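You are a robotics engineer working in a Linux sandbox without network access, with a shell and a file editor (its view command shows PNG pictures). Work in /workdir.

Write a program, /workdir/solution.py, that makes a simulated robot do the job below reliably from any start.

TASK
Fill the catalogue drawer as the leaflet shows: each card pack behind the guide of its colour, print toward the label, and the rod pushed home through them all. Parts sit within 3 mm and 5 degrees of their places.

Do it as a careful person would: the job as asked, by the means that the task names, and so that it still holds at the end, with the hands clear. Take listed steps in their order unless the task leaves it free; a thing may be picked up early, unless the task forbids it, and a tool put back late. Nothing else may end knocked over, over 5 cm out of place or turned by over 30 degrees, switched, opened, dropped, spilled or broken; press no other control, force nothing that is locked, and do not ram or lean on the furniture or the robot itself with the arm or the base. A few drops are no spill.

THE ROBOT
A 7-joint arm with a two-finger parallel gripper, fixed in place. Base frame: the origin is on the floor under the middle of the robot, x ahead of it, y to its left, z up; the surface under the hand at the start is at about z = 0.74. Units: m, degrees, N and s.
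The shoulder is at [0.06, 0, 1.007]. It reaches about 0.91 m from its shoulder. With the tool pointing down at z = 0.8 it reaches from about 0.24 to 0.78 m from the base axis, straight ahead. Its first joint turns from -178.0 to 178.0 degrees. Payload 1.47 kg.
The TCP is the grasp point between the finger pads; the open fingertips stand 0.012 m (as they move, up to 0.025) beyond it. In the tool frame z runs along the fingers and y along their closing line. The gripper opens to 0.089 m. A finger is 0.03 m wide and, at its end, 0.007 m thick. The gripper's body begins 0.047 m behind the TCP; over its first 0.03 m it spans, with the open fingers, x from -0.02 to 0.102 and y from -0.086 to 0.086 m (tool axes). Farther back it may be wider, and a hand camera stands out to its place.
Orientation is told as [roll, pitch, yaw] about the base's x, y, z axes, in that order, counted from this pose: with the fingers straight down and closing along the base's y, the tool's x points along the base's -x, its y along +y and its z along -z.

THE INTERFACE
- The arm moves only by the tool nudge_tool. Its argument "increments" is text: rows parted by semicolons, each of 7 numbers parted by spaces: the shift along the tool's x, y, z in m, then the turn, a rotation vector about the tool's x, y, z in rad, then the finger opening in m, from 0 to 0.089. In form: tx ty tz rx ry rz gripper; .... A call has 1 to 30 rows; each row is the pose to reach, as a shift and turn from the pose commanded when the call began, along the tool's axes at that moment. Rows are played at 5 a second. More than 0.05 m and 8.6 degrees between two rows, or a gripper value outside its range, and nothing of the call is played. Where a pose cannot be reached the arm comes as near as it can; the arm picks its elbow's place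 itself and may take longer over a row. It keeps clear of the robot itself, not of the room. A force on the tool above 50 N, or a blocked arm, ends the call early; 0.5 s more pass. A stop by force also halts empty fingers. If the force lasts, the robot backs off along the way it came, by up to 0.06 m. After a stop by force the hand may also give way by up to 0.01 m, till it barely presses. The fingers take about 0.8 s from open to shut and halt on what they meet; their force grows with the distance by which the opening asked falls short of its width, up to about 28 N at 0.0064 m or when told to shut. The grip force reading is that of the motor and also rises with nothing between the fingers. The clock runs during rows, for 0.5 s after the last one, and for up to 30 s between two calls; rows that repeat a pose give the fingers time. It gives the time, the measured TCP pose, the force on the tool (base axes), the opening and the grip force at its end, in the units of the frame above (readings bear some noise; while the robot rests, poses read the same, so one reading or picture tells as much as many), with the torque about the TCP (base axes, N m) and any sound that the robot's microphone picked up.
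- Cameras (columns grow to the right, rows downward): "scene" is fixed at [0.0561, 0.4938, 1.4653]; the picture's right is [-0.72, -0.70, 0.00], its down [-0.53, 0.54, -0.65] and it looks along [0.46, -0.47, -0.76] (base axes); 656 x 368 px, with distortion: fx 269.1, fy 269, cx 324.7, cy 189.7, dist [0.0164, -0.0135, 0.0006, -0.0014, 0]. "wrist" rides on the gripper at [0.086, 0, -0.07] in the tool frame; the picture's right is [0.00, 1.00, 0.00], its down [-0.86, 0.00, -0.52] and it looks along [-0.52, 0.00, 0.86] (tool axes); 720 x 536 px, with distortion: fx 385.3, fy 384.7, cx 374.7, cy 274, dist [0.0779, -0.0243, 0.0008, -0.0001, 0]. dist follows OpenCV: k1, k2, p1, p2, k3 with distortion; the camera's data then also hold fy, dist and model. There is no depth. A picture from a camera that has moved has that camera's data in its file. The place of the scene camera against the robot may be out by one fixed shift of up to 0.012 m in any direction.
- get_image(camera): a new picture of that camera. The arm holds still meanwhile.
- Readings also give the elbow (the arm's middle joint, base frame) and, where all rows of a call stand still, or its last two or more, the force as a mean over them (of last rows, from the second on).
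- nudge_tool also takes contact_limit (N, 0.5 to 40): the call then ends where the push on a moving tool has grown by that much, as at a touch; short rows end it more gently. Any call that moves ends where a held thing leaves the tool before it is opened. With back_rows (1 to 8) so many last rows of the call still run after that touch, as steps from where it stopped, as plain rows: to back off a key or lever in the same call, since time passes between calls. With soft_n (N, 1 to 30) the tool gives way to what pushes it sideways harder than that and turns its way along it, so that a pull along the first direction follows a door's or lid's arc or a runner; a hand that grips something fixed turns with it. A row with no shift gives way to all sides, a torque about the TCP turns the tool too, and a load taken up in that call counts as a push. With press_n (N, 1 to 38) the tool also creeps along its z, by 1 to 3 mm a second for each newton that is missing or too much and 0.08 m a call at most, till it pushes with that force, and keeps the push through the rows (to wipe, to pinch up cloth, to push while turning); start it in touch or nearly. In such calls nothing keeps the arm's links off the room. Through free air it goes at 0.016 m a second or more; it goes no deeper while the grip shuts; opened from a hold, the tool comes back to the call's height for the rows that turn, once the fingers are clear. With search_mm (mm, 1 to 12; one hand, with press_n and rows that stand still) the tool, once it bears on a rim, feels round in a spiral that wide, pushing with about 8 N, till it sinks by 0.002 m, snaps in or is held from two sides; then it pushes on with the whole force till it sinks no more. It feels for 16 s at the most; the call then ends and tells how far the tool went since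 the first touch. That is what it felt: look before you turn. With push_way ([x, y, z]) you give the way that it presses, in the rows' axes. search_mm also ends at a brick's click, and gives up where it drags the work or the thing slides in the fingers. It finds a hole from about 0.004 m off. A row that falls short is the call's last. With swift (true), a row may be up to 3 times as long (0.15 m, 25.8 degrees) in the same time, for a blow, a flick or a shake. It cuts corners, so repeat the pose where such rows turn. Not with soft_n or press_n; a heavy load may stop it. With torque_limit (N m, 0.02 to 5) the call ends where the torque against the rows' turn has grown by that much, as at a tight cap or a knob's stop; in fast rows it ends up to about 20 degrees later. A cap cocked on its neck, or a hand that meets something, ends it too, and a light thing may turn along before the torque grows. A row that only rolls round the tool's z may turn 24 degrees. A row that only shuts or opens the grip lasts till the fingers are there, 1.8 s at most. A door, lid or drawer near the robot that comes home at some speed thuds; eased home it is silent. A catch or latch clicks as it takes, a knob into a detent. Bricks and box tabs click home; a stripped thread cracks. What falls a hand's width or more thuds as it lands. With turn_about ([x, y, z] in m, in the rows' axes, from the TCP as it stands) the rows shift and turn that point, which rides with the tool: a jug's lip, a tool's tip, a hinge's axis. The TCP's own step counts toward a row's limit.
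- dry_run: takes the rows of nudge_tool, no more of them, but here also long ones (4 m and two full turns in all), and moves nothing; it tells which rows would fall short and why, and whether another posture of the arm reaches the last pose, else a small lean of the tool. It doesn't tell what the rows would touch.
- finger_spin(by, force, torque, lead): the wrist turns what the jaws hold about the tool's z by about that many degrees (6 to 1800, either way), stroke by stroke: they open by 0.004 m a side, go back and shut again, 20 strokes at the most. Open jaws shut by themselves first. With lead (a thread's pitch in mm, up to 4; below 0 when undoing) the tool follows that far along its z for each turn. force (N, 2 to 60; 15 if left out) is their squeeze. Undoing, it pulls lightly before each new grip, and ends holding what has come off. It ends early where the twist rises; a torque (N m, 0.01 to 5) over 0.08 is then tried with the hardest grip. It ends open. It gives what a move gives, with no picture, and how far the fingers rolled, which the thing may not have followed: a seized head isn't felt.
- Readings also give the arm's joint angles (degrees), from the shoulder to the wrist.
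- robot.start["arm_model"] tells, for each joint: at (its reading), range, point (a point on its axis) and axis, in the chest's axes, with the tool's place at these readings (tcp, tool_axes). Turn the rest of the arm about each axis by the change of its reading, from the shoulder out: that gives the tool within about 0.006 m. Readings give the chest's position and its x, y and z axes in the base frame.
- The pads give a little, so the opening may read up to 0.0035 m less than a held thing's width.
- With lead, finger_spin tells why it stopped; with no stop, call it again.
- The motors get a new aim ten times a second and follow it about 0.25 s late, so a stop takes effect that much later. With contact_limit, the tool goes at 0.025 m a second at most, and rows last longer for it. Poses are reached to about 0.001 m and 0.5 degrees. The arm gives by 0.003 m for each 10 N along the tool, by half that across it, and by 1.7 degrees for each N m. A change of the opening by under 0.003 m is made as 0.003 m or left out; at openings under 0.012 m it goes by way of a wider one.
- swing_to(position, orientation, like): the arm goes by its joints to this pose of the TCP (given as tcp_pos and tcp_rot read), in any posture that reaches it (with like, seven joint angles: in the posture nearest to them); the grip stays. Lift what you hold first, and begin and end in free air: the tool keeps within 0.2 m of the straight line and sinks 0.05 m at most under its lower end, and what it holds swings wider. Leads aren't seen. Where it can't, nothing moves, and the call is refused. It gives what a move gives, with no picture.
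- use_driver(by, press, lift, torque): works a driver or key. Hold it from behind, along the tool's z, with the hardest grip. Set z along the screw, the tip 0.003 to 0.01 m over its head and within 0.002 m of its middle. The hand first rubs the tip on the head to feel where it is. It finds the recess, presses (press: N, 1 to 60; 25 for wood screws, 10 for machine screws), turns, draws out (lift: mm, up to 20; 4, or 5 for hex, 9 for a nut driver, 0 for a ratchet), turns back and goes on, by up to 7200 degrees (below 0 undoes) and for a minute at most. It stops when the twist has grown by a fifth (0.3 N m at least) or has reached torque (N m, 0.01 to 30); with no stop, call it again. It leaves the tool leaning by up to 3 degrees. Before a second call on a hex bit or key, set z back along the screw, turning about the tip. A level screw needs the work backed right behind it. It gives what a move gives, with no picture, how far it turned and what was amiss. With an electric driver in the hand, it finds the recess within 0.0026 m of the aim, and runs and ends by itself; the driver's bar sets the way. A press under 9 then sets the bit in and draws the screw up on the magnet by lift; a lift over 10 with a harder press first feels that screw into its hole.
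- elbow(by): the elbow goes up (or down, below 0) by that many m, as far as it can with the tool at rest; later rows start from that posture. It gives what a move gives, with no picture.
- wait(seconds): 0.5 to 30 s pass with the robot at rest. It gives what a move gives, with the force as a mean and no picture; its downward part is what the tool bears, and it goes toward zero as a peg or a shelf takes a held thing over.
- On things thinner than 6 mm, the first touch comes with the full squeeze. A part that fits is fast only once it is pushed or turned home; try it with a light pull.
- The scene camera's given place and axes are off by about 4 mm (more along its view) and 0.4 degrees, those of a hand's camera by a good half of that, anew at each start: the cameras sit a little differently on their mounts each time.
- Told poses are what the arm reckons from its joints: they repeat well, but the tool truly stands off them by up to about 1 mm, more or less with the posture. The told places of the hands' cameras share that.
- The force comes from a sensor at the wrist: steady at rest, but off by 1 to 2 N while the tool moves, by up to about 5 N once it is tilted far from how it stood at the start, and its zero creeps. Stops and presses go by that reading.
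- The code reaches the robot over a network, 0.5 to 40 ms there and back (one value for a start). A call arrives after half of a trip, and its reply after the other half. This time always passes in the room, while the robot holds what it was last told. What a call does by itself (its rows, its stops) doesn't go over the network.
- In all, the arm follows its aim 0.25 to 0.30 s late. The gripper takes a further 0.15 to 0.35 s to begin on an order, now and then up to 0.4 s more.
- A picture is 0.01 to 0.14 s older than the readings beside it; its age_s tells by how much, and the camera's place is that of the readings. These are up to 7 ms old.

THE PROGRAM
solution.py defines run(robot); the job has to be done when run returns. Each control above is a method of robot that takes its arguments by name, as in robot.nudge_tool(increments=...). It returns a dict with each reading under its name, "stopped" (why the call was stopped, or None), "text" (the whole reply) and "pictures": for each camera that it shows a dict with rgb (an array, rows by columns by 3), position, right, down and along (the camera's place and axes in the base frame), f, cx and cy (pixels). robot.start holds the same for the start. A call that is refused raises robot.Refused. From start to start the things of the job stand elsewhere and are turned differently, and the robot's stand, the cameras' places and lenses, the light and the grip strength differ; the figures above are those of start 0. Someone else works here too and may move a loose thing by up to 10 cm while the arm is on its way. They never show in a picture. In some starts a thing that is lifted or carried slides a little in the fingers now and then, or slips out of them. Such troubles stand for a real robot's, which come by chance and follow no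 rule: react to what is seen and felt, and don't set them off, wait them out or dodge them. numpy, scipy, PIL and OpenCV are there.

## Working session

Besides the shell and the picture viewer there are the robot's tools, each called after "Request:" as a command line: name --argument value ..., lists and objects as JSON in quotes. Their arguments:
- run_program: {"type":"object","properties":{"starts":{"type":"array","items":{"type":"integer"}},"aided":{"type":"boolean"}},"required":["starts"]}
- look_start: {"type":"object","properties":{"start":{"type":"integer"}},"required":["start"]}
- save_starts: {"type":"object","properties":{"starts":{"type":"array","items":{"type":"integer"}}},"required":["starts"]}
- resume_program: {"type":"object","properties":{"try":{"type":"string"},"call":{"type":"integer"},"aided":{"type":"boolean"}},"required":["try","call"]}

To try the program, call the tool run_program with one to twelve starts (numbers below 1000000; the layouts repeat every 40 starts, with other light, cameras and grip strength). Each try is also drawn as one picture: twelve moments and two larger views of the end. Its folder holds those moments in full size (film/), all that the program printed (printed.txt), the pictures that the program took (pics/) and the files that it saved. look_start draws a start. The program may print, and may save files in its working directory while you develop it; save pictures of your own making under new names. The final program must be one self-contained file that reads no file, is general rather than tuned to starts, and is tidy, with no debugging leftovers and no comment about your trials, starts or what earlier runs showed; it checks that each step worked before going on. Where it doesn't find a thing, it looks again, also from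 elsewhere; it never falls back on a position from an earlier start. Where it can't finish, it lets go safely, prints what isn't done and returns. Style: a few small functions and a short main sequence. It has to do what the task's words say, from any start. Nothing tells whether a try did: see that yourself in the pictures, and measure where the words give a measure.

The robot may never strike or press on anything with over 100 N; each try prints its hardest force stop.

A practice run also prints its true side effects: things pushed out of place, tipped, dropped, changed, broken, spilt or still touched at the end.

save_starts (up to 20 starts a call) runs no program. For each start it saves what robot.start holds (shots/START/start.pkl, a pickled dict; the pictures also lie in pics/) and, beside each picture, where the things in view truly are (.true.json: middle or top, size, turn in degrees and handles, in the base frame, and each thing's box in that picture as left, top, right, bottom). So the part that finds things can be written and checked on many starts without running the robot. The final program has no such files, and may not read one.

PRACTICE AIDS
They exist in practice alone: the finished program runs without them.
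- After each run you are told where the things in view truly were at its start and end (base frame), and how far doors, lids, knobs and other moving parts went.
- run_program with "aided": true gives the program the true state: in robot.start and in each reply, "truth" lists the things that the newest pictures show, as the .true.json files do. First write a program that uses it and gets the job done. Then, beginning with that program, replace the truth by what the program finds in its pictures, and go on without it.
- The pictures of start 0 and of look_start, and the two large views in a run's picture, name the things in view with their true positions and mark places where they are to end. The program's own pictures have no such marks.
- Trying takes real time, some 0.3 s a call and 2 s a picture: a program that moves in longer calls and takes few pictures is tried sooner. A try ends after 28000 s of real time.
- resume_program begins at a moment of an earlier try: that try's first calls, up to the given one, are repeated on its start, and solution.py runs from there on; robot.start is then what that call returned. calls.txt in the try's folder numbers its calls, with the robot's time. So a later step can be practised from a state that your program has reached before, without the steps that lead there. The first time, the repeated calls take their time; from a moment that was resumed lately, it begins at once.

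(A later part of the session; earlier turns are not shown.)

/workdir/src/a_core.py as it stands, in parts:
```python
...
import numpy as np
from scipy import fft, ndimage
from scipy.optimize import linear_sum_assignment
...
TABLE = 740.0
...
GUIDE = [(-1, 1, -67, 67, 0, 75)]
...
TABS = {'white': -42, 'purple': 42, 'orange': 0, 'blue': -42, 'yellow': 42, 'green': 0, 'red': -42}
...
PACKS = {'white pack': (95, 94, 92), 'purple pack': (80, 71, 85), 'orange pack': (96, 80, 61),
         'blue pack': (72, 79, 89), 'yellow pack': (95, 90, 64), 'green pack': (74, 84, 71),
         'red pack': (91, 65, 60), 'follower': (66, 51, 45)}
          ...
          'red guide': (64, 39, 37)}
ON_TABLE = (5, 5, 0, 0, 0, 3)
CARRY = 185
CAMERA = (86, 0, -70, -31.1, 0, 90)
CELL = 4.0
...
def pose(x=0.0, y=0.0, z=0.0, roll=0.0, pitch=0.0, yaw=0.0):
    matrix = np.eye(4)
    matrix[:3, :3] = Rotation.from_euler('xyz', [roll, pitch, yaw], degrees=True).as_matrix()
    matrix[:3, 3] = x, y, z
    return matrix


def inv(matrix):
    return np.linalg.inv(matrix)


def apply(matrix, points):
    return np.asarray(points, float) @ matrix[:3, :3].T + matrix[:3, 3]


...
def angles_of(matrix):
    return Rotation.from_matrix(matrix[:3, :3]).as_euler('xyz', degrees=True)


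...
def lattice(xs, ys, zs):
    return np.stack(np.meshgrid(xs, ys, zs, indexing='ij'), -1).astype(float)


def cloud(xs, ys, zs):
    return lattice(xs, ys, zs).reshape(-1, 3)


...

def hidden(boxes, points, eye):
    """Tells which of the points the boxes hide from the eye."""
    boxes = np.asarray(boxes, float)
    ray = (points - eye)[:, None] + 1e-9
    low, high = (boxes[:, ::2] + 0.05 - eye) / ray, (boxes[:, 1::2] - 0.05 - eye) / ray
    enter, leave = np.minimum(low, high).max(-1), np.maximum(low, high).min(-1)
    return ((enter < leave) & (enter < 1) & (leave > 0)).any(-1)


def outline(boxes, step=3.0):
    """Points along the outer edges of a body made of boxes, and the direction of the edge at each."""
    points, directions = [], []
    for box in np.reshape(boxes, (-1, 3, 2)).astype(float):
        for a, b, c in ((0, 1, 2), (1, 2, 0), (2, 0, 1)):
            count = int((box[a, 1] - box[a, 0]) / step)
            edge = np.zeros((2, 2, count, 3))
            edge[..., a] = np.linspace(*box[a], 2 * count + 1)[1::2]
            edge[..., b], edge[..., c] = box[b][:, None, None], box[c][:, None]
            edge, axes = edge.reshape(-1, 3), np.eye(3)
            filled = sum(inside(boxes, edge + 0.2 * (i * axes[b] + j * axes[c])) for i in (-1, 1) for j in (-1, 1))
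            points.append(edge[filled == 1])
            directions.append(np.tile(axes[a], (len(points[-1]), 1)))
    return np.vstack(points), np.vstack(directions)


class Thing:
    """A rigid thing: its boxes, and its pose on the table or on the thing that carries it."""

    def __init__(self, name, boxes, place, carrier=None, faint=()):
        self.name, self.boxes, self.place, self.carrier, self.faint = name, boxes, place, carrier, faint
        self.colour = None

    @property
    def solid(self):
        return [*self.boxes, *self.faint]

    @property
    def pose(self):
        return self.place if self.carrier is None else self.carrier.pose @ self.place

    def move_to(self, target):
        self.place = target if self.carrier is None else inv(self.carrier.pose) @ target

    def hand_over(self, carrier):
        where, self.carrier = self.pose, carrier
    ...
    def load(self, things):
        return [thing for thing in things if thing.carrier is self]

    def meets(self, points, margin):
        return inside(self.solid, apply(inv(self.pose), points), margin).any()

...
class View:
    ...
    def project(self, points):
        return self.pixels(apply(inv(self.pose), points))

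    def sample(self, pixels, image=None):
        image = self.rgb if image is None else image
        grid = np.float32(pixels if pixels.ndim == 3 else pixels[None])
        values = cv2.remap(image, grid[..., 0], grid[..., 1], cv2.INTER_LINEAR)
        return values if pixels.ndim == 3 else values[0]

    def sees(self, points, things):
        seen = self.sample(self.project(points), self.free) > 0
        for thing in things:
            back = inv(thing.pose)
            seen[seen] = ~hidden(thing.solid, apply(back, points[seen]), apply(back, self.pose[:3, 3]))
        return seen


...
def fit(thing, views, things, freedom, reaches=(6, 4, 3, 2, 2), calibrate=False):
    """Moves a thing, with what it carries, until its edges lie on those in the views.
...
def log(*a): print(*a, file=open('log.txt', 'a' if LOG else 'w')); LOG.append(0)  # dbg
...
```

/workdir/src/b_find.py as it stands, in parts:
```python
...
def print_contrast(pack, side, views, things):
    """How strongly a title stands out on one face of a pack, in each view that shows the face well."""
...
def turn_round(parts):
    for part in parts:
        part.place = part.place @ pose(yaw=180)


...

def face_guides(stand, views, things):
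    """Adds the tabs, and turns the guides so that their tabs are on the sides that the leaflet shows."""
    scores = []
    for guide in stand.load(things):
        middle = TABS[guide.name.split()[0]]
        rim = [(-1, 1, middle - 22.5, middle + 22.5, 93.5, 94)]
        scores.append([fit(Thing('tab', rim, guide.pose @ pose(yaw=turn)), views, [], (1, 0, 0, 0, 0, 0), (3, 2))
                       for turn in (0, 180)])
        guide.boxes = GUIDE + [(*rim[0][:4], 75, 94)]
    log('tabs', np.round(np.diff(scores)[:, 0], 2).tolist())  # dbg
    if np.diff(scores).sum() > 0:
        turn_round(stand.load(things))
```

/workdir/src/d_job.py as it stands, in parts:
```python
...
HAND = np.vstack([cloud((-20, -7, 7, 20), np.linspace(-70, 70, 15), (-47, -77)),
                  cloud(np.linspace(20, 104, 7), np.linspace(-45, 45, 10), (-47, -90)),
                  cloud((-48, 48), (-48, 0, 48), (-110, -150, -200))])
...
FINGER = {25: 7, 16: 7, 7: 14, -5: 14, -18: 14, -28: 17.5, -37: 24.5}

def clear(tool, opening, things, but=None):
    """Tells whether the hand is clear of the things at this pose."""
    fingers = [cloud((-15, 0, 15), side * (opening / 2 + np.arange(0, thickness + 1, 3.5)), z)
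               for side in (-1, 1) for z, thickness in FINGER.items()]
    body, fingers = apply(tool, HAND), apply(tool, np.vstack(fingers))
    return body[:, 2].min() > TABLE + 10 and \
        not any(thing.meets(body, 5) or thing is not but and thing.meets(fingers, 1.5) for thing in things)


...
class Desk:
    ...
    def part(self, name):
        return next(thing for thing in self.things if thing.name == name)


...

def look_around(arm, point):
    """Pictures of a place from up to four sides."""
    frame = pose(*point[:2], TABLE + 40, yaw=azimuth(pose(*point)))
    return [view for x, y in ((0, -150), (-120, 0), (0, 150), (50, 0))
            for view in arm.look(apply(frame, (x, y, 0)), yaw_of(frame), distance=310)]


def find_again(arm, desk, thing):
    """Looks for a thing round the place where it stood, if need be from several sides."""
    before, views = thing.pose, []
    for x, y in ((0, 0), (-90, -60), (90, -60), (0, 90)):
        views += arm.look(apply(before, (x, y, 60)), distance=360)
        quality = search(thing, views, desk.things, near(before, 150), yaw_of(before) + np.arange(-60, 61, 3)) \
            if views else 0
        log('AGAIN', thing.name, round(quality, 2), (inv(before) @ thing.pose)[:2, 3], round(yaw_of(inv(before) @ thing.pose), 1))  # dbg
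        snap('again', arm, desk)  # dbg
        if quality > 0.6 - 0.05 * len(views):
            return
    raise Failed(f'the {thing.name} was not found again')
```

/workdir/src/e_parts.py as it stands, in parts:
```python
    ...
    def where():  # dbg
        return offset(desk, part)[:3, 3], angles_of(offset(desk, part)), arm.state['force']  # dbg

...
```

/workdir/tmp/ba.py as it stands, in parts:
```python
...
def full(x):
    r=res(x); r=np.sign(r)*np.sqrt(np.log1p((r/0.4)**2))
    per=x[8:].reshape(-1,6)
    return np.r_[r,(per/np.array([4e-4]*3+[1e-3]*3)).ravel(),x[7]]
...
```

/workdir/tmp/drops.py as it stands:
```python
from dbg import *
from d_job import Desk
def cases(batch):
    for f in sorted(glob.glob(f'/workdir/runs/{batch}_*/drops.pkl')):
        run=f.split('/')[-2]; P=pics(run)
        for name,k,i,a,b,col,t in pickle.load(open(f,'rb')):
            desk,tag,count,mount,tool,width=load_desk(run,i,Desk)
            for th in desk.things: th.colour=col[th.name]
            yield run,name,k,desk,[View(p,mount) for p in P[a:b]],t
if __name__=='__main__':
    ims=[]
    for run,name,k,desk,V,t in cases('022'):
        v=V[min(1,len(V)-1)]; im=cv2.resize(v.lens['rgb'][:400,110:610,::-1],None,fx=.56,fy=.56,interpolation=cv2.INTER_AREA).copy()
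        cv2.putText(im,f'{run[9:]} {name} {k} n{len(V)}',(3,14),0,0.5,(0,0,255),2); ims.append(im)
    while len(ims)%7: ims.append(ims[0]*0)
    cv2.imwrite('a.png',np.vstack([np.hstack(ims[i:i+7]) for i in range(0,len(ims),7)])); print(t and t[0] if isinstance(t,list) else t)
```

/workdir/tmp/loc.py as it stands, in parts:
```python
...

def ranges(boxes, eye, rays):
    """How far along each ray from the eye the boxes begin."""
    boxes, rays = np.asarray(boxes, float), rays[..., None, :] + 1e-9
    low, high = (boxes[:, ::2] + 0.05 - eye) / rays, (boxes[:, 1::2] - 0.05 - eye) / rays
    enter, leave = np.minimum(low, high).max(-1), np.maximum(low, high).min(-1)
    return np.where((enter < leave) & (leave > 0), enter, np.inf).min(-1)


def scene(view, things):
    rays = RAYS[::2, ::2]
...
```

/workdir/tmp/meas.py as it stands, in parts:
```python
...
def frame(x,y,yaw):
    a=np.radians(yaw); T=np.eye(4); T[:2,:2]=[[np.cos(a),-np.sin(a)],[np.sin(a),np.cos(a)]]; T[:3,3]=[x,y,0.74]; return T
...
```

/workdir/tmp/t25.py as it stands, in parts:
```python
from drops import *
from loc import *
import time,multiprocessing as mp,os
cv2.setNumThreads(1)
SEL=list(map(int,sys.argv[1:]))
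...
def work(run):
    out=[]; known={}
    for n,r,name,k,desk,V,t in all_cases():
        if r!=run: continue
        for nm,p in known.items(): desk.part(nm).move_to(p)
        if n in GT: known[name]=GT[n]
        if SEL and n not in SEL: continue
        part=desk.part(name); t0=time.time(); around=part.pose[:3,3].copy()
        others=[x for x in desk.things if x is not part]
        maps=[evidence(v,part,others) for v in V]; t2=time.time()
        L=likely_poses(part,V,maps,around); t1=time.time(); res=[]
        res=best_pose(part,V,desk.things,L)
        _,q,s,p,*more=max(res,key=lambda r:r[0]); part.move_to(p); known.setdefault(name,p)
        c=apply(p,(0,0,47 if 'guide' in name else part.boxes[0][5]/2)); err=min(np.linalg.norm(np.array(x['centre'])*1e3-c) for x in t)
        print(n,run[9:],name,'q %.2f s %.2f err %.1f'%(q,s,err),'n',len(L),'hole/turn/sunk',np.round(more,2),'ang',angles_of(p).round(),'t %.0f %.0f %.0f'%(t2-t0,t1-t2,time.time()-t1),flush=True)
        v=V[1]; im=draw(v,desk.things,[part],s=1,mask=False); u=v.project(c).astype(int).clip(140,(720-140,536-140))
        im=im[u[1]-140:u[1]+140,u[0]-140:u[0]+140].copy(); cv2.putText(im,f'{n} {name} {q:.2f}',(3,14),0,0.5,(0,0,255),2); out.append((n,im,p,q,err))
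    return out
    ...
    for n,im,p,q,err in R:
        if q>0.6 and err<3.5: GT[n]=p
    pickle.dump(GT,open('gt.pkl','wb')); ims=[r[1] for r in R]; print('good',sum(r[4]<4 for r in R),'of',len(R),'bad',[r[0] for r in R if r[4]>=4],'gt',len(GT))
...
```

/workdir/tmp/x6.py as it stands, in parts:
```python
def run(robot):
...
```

View /workdir/tmp/a.png

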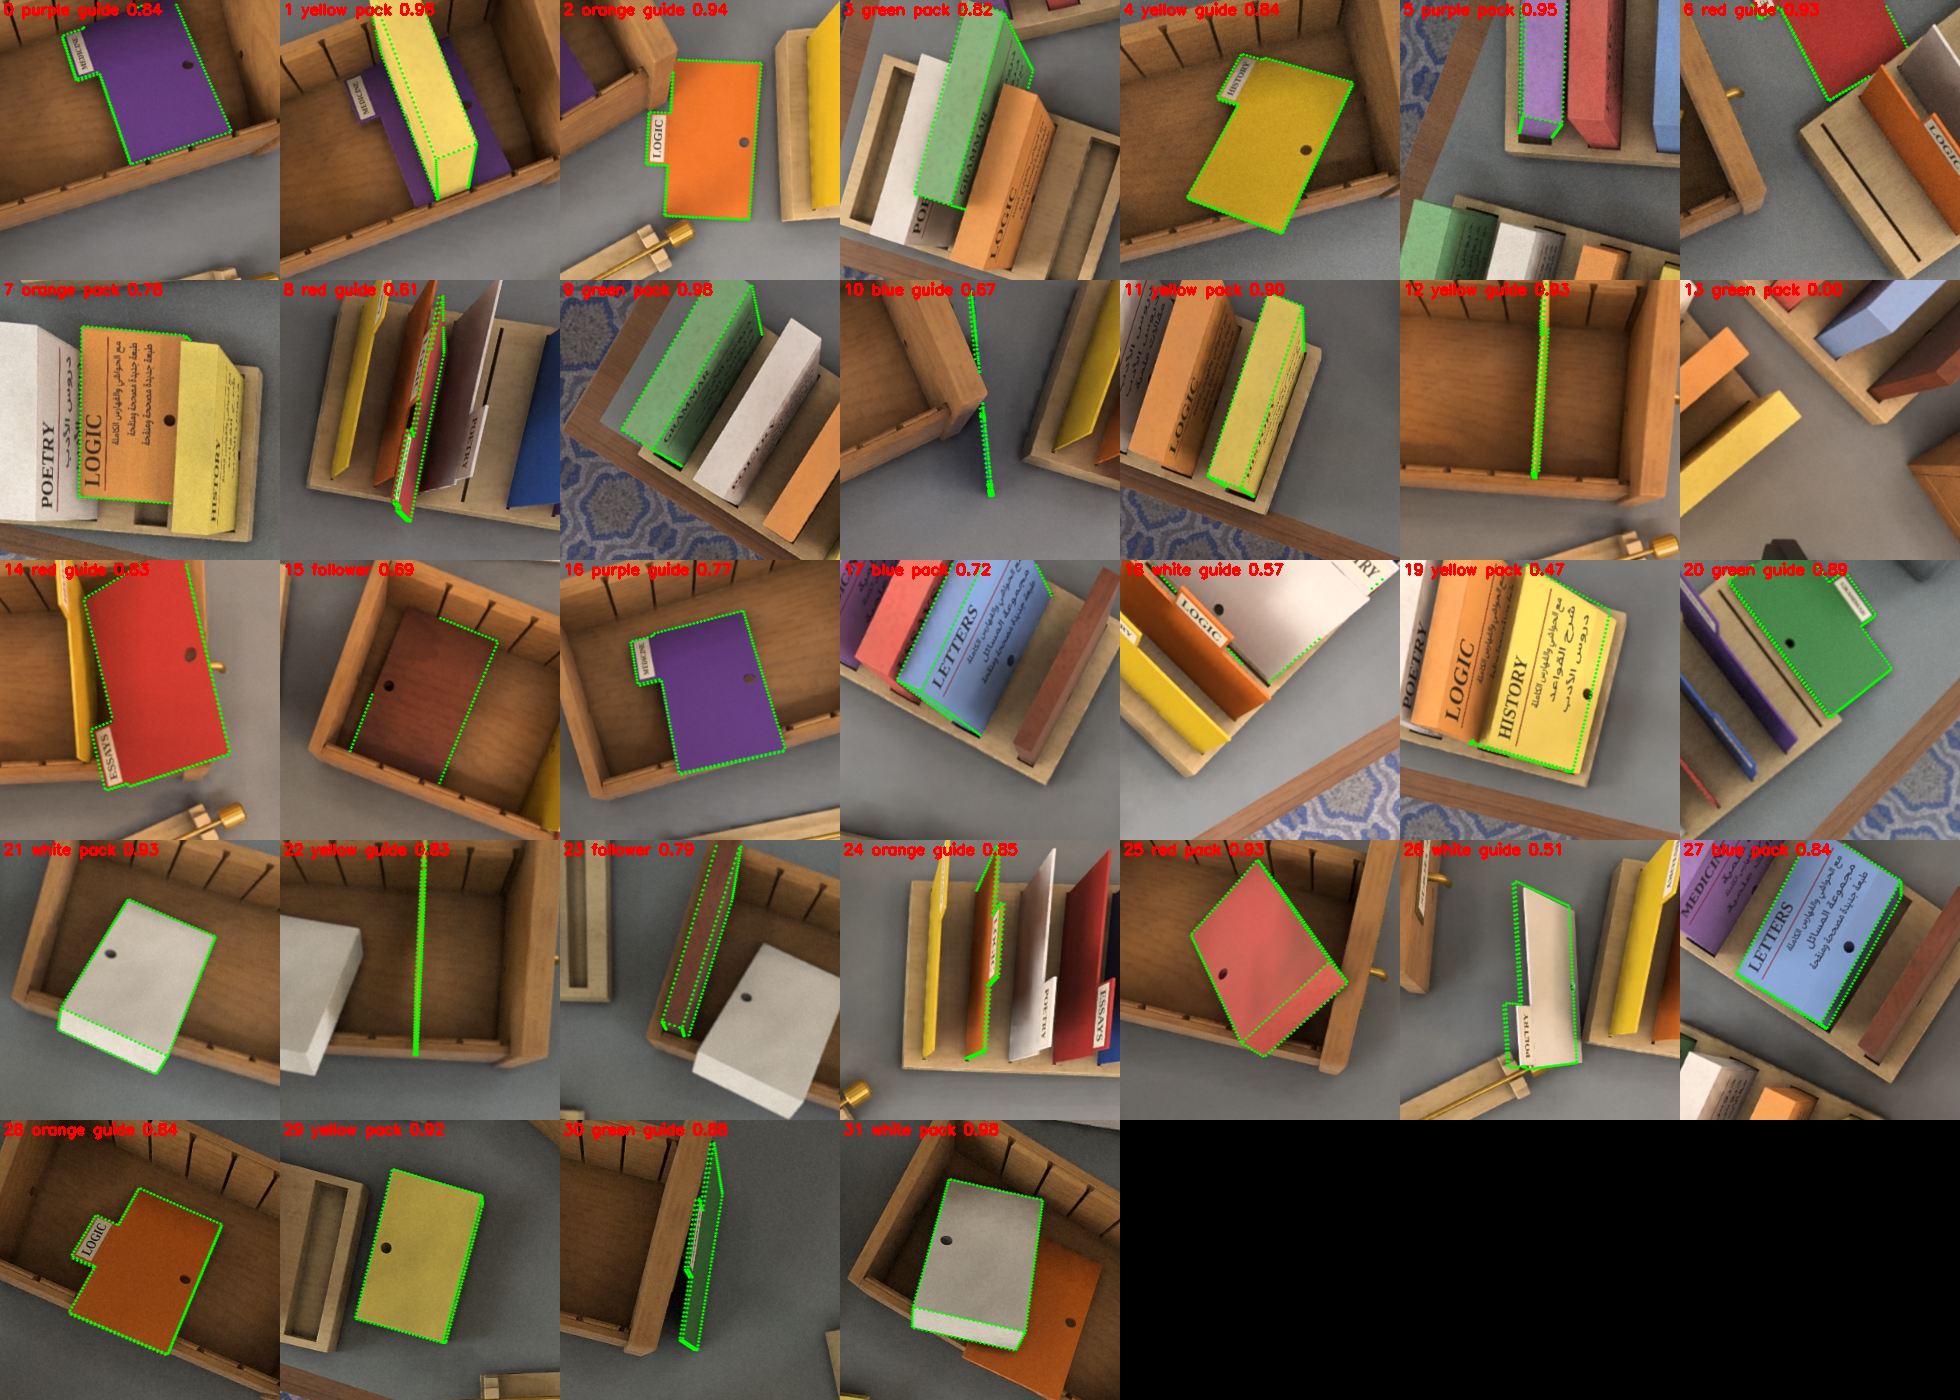

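```bash
cd /workdir; cp -r src tmp/src_v2; python - <<'E'
import pickle,numpy as np
m=pickle.load(open('shots/0/start.pkl','rb'))['arm_model']; print(m['range'])
E
cd src; python - <<'E'
s=open('a_core.py').read()
a=s.index('def hidden'); b=s.index('def outline')
s=s[:a]+'''def ranges(boxes, eye, rays):
    """After how many of its lengths each ray from the eye enters one of the boxes."""
    boxes, rays = np.asarray(boxes, float), rays[..., None, :] + 1e-9
    low, high = (boxes[:, ::2] + 0.05 - eye) / rays, (boxes[:, 1::2] - 0.05 - eye) / rays
    enter, leave = np.minimum(low, high).max(-1), np.maximum(low, high).min(-1)
    return np.where((enter < leave) & (leave > 0), enter, np.inf).min(-1)


'''+s[b:]
s=s.replace('''            back = inv(thing.pose)
            seen[seen] = ~hidden(thing.solid, apply(back, points[seen]), apply(back, self.pose[:3, 3]))
''','''            back = inv(thing.pose)
            eye = apply(back, self.pose[:3, 3])
            seen[seen] = ranges(thing.solid, eye, apply(back, points[seen]) - eye) > 1
''')
s=s.replace("import fft, ndimage","import fft")
s=s.replace('''ON_TABLE = (5''','''LIT_GUIDES = {'white guide': (88, 84, 80), 'purple guide': (60, 47, 68), 'orange guide': (90, 64, 40),
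              'blue guide': (42, 55, 78), 'yellow guide': (87, 78, 37), 'green guide': (56, 74, 56),
              'red guide': (82, 47, 44)}
ON_TABLE = (5''')
s=s.replace("CARRY = 185\n","CARRY, SWING = 185, 245\n")
s=s.replace('''    def move_to(self, target):''','''    @property
    def size(self):
        return np.ptp(np.reshape(self.boxes[0], (3, 2)), axis=1)

    def move_to(self, target):''')
open('a_core.py','w').write(s)

s=open('d_job.py').read()
a=s.index('def clear'); b=s.index('# -----')
s=s[:a]+'''def shortening(opening):
    """How much the fingers draw back as they open."""
    return np.interp(opening, (40, 60, 75, 89), (0, 3.6, 7.7, 13))


def clear(tool, opening, things, but=None):
    """Tells whether the hand is clear of the table and the things at this pose."""
    fingers = [cloud((-15, 0, 15), side * (opening / 2 + np.arange(0, thickness + 1, 3.5)), z - shortening(opening))
               for side in (-1, 1) for z, thickness in FINGER.items()]
    body, fingers = apply(tool, HAND), apply(tool, np.vstack(fingers))
    return body[:, 2].min() > TABLE + 10 and fingers[:, 2].min() > TABLE and \\
        not any(thing.meets(body, 5) or thing is not but and thing.meets(fingers, 1.5) for thing in things)


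'''+s[b:]
a=s.index('def look_around'); b=s.index('def find_again')
s=s[:a]+s[b:]
open('d_job.py','w').write(s)
E
cat > h_lost.py <<'E'
from g_room import *

# ---------------------------------------------------------------- parts that have fallen or slid

RAYS = lattice(np.arange(-200, 200) / 200, np.arange(-150, 150) / 200, 1)[:, :, 0]


def evidence(view, part, things):
    """For each of the rays: how far it runs free, and whether it meets the part's colour (1), another (-1), or
    one that a known thing explains (0)."""
    rays, frames = RAYS[::2, ::2], [inv(thing.pose) @ view.pose for thing in things]
    depths = [(TABLE - view.pose[2, 3]) / np.minimum(rays @ view.pose[2, :3], -0.01)] + \
        [ranges(thing.solid, frame[:3, 3], rays @ frame[:3, :3].T) for thing, frame in zip(things, frames)]
    depth, owner = (np.kron(nearest(depths, 0), np.ones((2, 2))) for nearest in (np.min, np.argmin))
    cast = np.mean([thing.colour / PACKS[thing.name] for thing in things if thing.name in PACKS], 0)
    pixels, own = view.pixels(RAYS), np.log(np.add({**PACKS, **LIT_GUIDES}[part.name], 5))
    shade, free = np.log(view.sample(pixels) / cast + 5), view.sample(pixels, view.free) > 0
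    light, tint = shade.mean(2), own - own.mean()
    error = shade - np.clip(shade @ tint / (tint @ tint), 0.9, 1.6)[..., None] * tint
    match = np.exp(-error.var(2) / 0.03 ** 2 / 2)
    dark = np.full(free.shape, own.mean() - 0.4 - 3 * np.linalg.norm(tint))
    for region in (free & (owner == number) for number in np.unique(owner[free])):
        if np.percentile(match[region], 30) > 0.4:
            dark[region] = np.percentile(light[region], 60) + 0.05
    return depth, free * (match * (1 + np.clip((light - dark) / 0.12, 0, 1)) - 1)


def votes(sight, points):
    """What the evidence of one view says about points in the camera's frame."""
    cells = np.clip(200 * points[..., :2] / points[..., 2:] + (200.5, 150.5), 0, (399, 299)).astype(int)
    depth, vote = (image[cells[..., 0], cells[..., 1]] for image in sight)
    return vote * (points[..., 2] < depth + 3)


def coverage(size, view, sight, turns, places):
    """How much of the part's colour a box covers in a view, for many turns and places of its middle."""
    steps = [(np.arange(count) + 0.5) * side / count - side / 2 for side, count in zip(size, size // 12 + 1)]
    axes, middles, total = view.pose[:3, :3].T @ turns.as_matrix(), apply(inv(view.pose), places), 0
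    for axis in range(3):
        face, facing = cloud(*(0 if i == axis else steps[i] for i in range(3))), (axes[..., axis] * middles).sum(1)
        centres = middles - axes[..., axis] * np.sign(facing)[:, None] * size[axis] / 2
        total += votes(sight, face @ axes.transpose(0, 2, 1) + centres[:, None]).mean(1) * np.abs(facing) / size[axis]
    return total * size[0] * 300 ** 2 / middles[:, 2] ** 3


def likely_poses(part, views, things, point):
    """The poses of a part's middle near a point that cover its colour best, found by a swarm of guesses."""
    sights, random = [(view, evidence(view, part, things)) for view in views], np.random.default_rng(0)
    places = (*point[:2], TABLE) + random.uniform((-220, -220, 0), (220, 220, 170), (250000, 3))
    weights = np.maximum(np.mean([votes(sight, apply(inv(view.pose), places)) for view, sight in sights], 0), 0.02) ** 3
    places, turns = random.choice(places, 3000, p=weights / weights.sum()), Rotation.random(3000, random)
    scores = np.full(3000, -np.inf)
    for spread, count in zip(np.geomspace(25, 0.7, 200), np.geomspace(3000, 30, 200).astype(int)):
        noise = spread * random.normal(size=(len(scores), 6)) * (random.random((len(scores), 6)) < 0.6)
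        trial = turns * Rotation.from_rotvec(1.5 * noise[:, 3:], degrees=True), places + turns.apply(noise[:, :3])
        gained = np.mean([coverage(part.size, *sight, *trial) for sight in sights], 0)
        keep = np.argsort(-np.maximum(scores, gained))[:count]
        keep += len(scores) * (gained > scores)[keep]
        turns, places = Rotation.concatenate([turns, trial[0]])[keep], np.vstack([places, trial[1]])[keep]
        scores = np.r_[scores, gained][keep]
    return [pose(*place, *turn.as_euler('xyz', degrees=True)) for place, turn in zip(places[::8], turns[::8])], scores[0]


def hole_shows(part, views, things):
    """Above 0 if the views show the part's hole where it should be, below 0 if they don't."""
    found = []
    for view, side in itertools.product(views, (1, -1)):
        points = apply(part.pose, cloud(side * (part.size[0] / 2 + 0.2), (-9, -1.2, 1.2, 9), 10))
        if view.sees(points, things).all():
            left, *middle, right = view.sample(view.project(points))
            found.append(min(np.linalg.norm(middle - (left + right) / 2, axis=1).min() / 0.1, 2) - 1)
    return np.sum(found) / (len(found) + 1)


def fit_loose(part, views, things, point):
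    """Finds a part that may lie any way. Of the half turns that look alike, the one nearest to its last pose wins."""
    before, middle, fits = part.pose, pose(z=part.size[2] / 2), []
    guesses, cover = likely_poses(part, views, [thing for thing in things if thing is not part], point)
    for guess, turn in itertools.product(guesses, (pose(), pose(yaw=180), pose(roll=180), pose(pitch=180))):
        part.move_to(guess @ turn @ inv(middle))
        quality = fit(part, views, things, (6, 6, 6, 5, 5, 5), reaches=(10, 6, 4, 3, 2))
        hints = 0.2 * hole_shows(part, views, things) + 0.05 * np.trace(before[:3, :3].T @ part.pose[:3, :3])
        fits.append((quality + hints, quality, part.pose))
    _, quality, best = max(fits, key=lambda result: result[0])
    part.move_to(best)
    return quality * (cover > 0.02)
E
cd ../tmp; python - <<'E'
s=open('t25.py').read()
s=s.replace('from loc import *','from h_lost import *')
a=s.index("        others=[x"); b=s.index("        c=apply(p")
s=s[:a]+"        q=fit_loose(part,V,desk.things,around); p=part.pose; known.setdefault(name,p)\n"+s[b:]
a=s.index("        print(n,run"); b=s.index("        v=V[1]")
s=s[:a]+"        print(n,run[9:],name,'q %.2f err %.1f'%(q,err),angles_of(p).round(),'t %.0f'%(time.time()-t0),flush=True)\n"+s[b:]
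s=s.replace("if q>0.6 and err<3.5","if q>0.5 and err<2.5")
open('t25.py','w').write(s)
E
export OMP_NUM_THREADS=1 OPENBLAS_NUM_THREADS=1; time python t25.py | sort -n
```

```text
[[-175.0, 175.0], [-116.0, 118.0], [-175.0, 175.0], [-3.0, 181.0], [-175.0, 175.0], [-95.0, 178.0], [-175.0, 175.0]]
0 13 purple guide q 0.84 err 0.7 [-94. -70.  14.] t 5
good 27 of 32 bad [8, 10, 13, 19, 26] gt 30
1 13 yellow pack q 0.96 err 0.6 [-10.   0. -80.] t 6
2 13 orange guide q 0.94 err 0.9 [-153.  -89.   40.] t 5
3 13 green pack q 0.82 err 0.9 [  0.  -0. -90.] t 6
4 20 yellow guide q 0.84 err 1.2 [-126.  -68.    4.] t 5
5 20 purple pack q 0.95 err 0.9 [  6.  24. -70.] t 6
6 20 red guide q 0.93 err 1.0 [ 153.   89. -106.] t 5
7 20 orange pack q 0.80 err 0.4 [-10.  89. -90.] t 5
8 3 red guide q 0.80 err 17.9 [ 179.  -29. -118.] t 5
9 3 green pack q 0.98 err 1.1 [  0.  -0. -90.] t 6
10 3 blue guide q 0.49 err 11.0 [ -2. -15. -91.] t 6
11 3 yellow pack q 0.90 err 0.9 [  0.  -0. -90.] t 6
12 31 yellow guide q 0.94 err 1.3 [ -1.  -0. -98.] t 5
13 31 green pack q 0.00 err 223.0 [  28.  -69. -103.] t 6
14 31 red guide q 0.82 err 0.4 [-168.  -67.   81.] t 5
15 31 follower q 0.73 err 1.0 [ -15.   88. -114.] t 5
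16 37 purple guide q 0.77 err 1.3 [-98. -65.  55.] t 5
17 37 blue pack q 0.72 err 1.0 [  0. -25. -61.] t 6
18 37 white guide q 0.55 err 1.9 [  4.  53. -27.] t 5
19 37 yellow pack q 0.49 err 8.4 [  1. -63. -46.] t 6
20 4 green guide q 0.90 err 0.9 [180.  74.  81.] t 5
21 4 white pack q 0.93 err 1.2 [-81.  58. 168.] t 6
22 4 yellow guide q 0.84 err 1.5 [ -26.    0. -102.] t 6
23 4 follower q 0.79 err 0.7 [   0.    0. -101.] t 5
24 7 orange guide q 0.85 err 2.1 [  -0.   -0. -112.] t 5
25 7 red pack q 0.93 err 0.5 [ -63.   54. -125.] t 6
26 7 white guide q 0.51 err 14.1 [ -0. -42. -98.] t 5
27 7 blue pack q 0.86 err 0.9 [164. -90.  99.] t 6
28 8 orange guide q 0.83 err 1.0 [-90. -64. -18.] t 5
29 8 yellow pack q 0.92 err 0.8 [ -21.   89. -108.] t 6
30 8 green guide q 0.88 err 0.7 [  -0.  -21. -103.] t 5
31 8 white pack q 0.98 err 0.9 [-90.  61. 179.] t 6
real	1m48.328s
user	3m28.559s
sys	0m1.388s
```

```bash
cd /workdir/src; python - <<'E'
s=open('h_lost.py').read()
a=s.index('def hole_shows')
s=s[:a]+'''def marks_agree(part, views, things):
    """How well the views show the part's hole, and its title or tab, where they should be."""
    found = []
    for view, side in itertools.product(views, (1, -1)):
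        points = apply(part.pose, cloud(side * (part.size[0] / 2 + 0.2), (-9, -1.2, 1.2, 9), 10))
        if view.sees(points, things).all():
            left, *middle, right = view.sample(view.project(points))
            found.append(min(np.linalg.norm(middle - (left + right) / 2, axis=1).min() / 0.1, 2) - 1)
        if 'pack' in part.name:
            found += [side * np.sign(contrast - 0.04) for contrast in print_contrast(part, side, [view], things)]
    return np.sum(found) / (len(found) + 1) + (2 * tab_shows(part, 0, views, things) if 'guide' in part.name else 0)


def fit_loose(part, views, things, point):
    """Finds a part that may lie any way. Its marks and its last pose tell apart the half turns that look alike."""
    before, middle, body = part.pose, pose(z=part.size[2] / 2), Thing('body', part.boxes[:1], pose())
    others, options = [thing for thing in things if thing is not part], {'reaches': (10, 6, 4, 3, 2)}
    guesses, cover = likely_poses(part, views, others, point)

    def fitted(guess):
        body.place = guess @ inv(middle)
        return fit(body, views, others + [body], (6, 6, 6, 5, 5, 5), **options), body.place @ middle

    def agreement(place):
        part.move_to(place)
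        return marks_agree(part, views, things) + np.trace(before[:3, :3].T @ place[:3, :3]) / 4

    _, best = max(map(fitted, guesses), key=lambda result: result[0])
    quality, best = max((fitted(best @ pose(*shift)) for shift in np.vstack([np.zeros(3), 8 * np.eye(3), -8 * np.eye(3)])),
                        key=lambda result: result[0])
    part.move_to(max((best @ pose(*turn) @ inv(middle) for turn in np.c_[np.zeros((4, 3)), 180 * np.eye(4, 3)]), key=agreement))
    log('LOCATED', part.name, round(quality, 2), round(cover, 2), part.pose[:3, 3], angles_of(part.pose))  # dbg
    return quality * (cover > 0.02)
'''
open('h_lost.py','w').write(s)
s=open('b_find.py').read()
a=s.index('def face_guides')
s=s[:a]+'''def tab_shows(guide, turn, views, things):
    """The share of a tab's upper edge that the views show, with the guide turned by so much."""
    rim = Thing('tab', [(*guide.boxes[1][:4], 93.5, 94)], guide.pose @ pose(yaw=turn))
    return fit(rim, views, [thing for thing in things if thing is not guide], (1, 0, 0, 0, 0, 0), (3, 2))


def face_guides(stand, views, things):
    """Adds the tabs, and turns the guides so that their tabs are on the sides that the leaflet shows."""
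    guides = stand.load(things)
    for guide in guides:
        middle = TABS[guide.name.split()[0]]
        guide.boxes = GUIDE + [(-1, 1, middle - 22.5, middle + 22.5, 75, 94)]
    if sum(tab_shows(guide, 180, views, []) - tab_shows(guide, 0, views, []) for guide in guides) > 0:
        turn_round(guides)
'''
open('b_find.py','w').write(s)
E
cd ../tmp; sed -i "s/^cv2.setNumThreads(1)/cv2.setNumThreads(1)/; s/print(n,run\[9:\],name,'q %.2f err %.1f'%(q,err),/print(n,run[9:],name,'q %.2f err %.1f'%(q,err),'turn',n in GT and round(np.trace(GT[n][:3,:3].T@p[:3,:3])),/; s/if q>0.5 and err<2.5/if q>0.5 and err<2.5 and n not in GT/" t25.py; export OMP_NUM_THREADS=1 OPENBLAS_NUM_THREADS=1; time python t25.py | sort -n
```

```text
0 13 purple guide q 0.77 err 0.6 turn 3 [-95. -71.  15.] t 5
good 31 of 32 bad [13] gt 31
1 13 yellow pack q 0.96 err 0.6 turn 3 [-10.   0. -80.] t 5
2 13 orange guide q 0.91 err 0.9 turn 3 [-157.  -89.   44.] t 5
3 13 green pack q 0.82 err 0.8 turn 3 [  0.  -0. -90.] t 5
4 20 yellow guide q 0.84 err 1.4 turn 3 [-126.  -68.    4.] t 5
5 20 purple pack q 0.96 err 0.8 turn 3 [  6.  24. -70.] t 5
6 20 red guide q 0.92 err 1.0 turn 3 [160.  88. -99.] t 5
7 20 orange pack q 0.77 err 0.4 turn -1 [-175.  -89.   95.] t 5
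8 3 red guide q 0.79 err 1.2 turn 3 [  -0.  -29. -118.] t 5
9 3 green pack q 0.98 err 1.1 turn 3 [  0.  -0. -90.] t 5
10 3 blue guide q 0.84 err 1.8 turn 3 [ -0. -16. -94.] t 5
11 3 yellow pack q 0.90 err 0.8 turn 3 [  0.   0. -90.] t 6
12 31 yellow guide q 0.89 err 1.3 turn 3 [ -1.  -0. -98.] t 5
13 31 green pack q 0.00 err 228.9 turn False [ 22. -67. -96.] t 6
14 31 red guide q 0.83 err 0.4 turn 3 [-167.  -67.   81.] t 5
15 31 follower q 0.77 err 0.5 turn 3 [ -28.   89. -127.] t 5
16 37 purple guide q 0.74 err 1.3 turn 3 [-96. -65.  53.] t 5
17 37 blue pack q 0.72 err 1.0 turn 3 [  0. -25. -61.] t 6
18 37 white guide q 0.64 err 1.9 turn 3 [  1.  58. -30.] t 5
19 37 yellow pack q 0.65 err 1.3 turn 3 [  0. -55. -46.] t 5
20 4 green guide q 0.89 err 1.1 turn 3 [-180.   73.   81.] t 5
21 4 white pack q 0.93 err 1.2 turn 3 [-81.  58. 168.] t 6
22 4 yellow guide q 0.83 err 1.6 turn 3 [ -25.    0. -102.] t 5
23 4 follower q 0.79 err 0.7 turn 3 [   0.    0. -101.] t 5
24 7 orange guide q 0.86 err 2.2 turn 3 [  -0.   -0. -112.] t 5
25 7 red pack q 0.93 err 0.5 turn 3 [ -63.   54. -125.] t 6
26 7 white guide q 0.78 err 1.2 turn False [ -1. -42. -98.] t 5
27 7 blue pack q 0.86 err 0.9 turn 3 [163. -90. 100.] t 6
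28 8 orange guide q 0.73 err 1.0 turn 3 [-90. -63. -19.] t 5
29 8 yellow pack q 0.92 err 0.8 turn 3 [ -21.   89. -108.] t 6
30 8 green guide q 0.89 err 1.2 turn 3 [   0.  -22. -103.] t 5
31 8 white pack q 0.97 err 0.9 turn 3 [-90.  61. 178.] t 6
real	1m42.313s
user	3m17.266s
sys	0m1.365s
```

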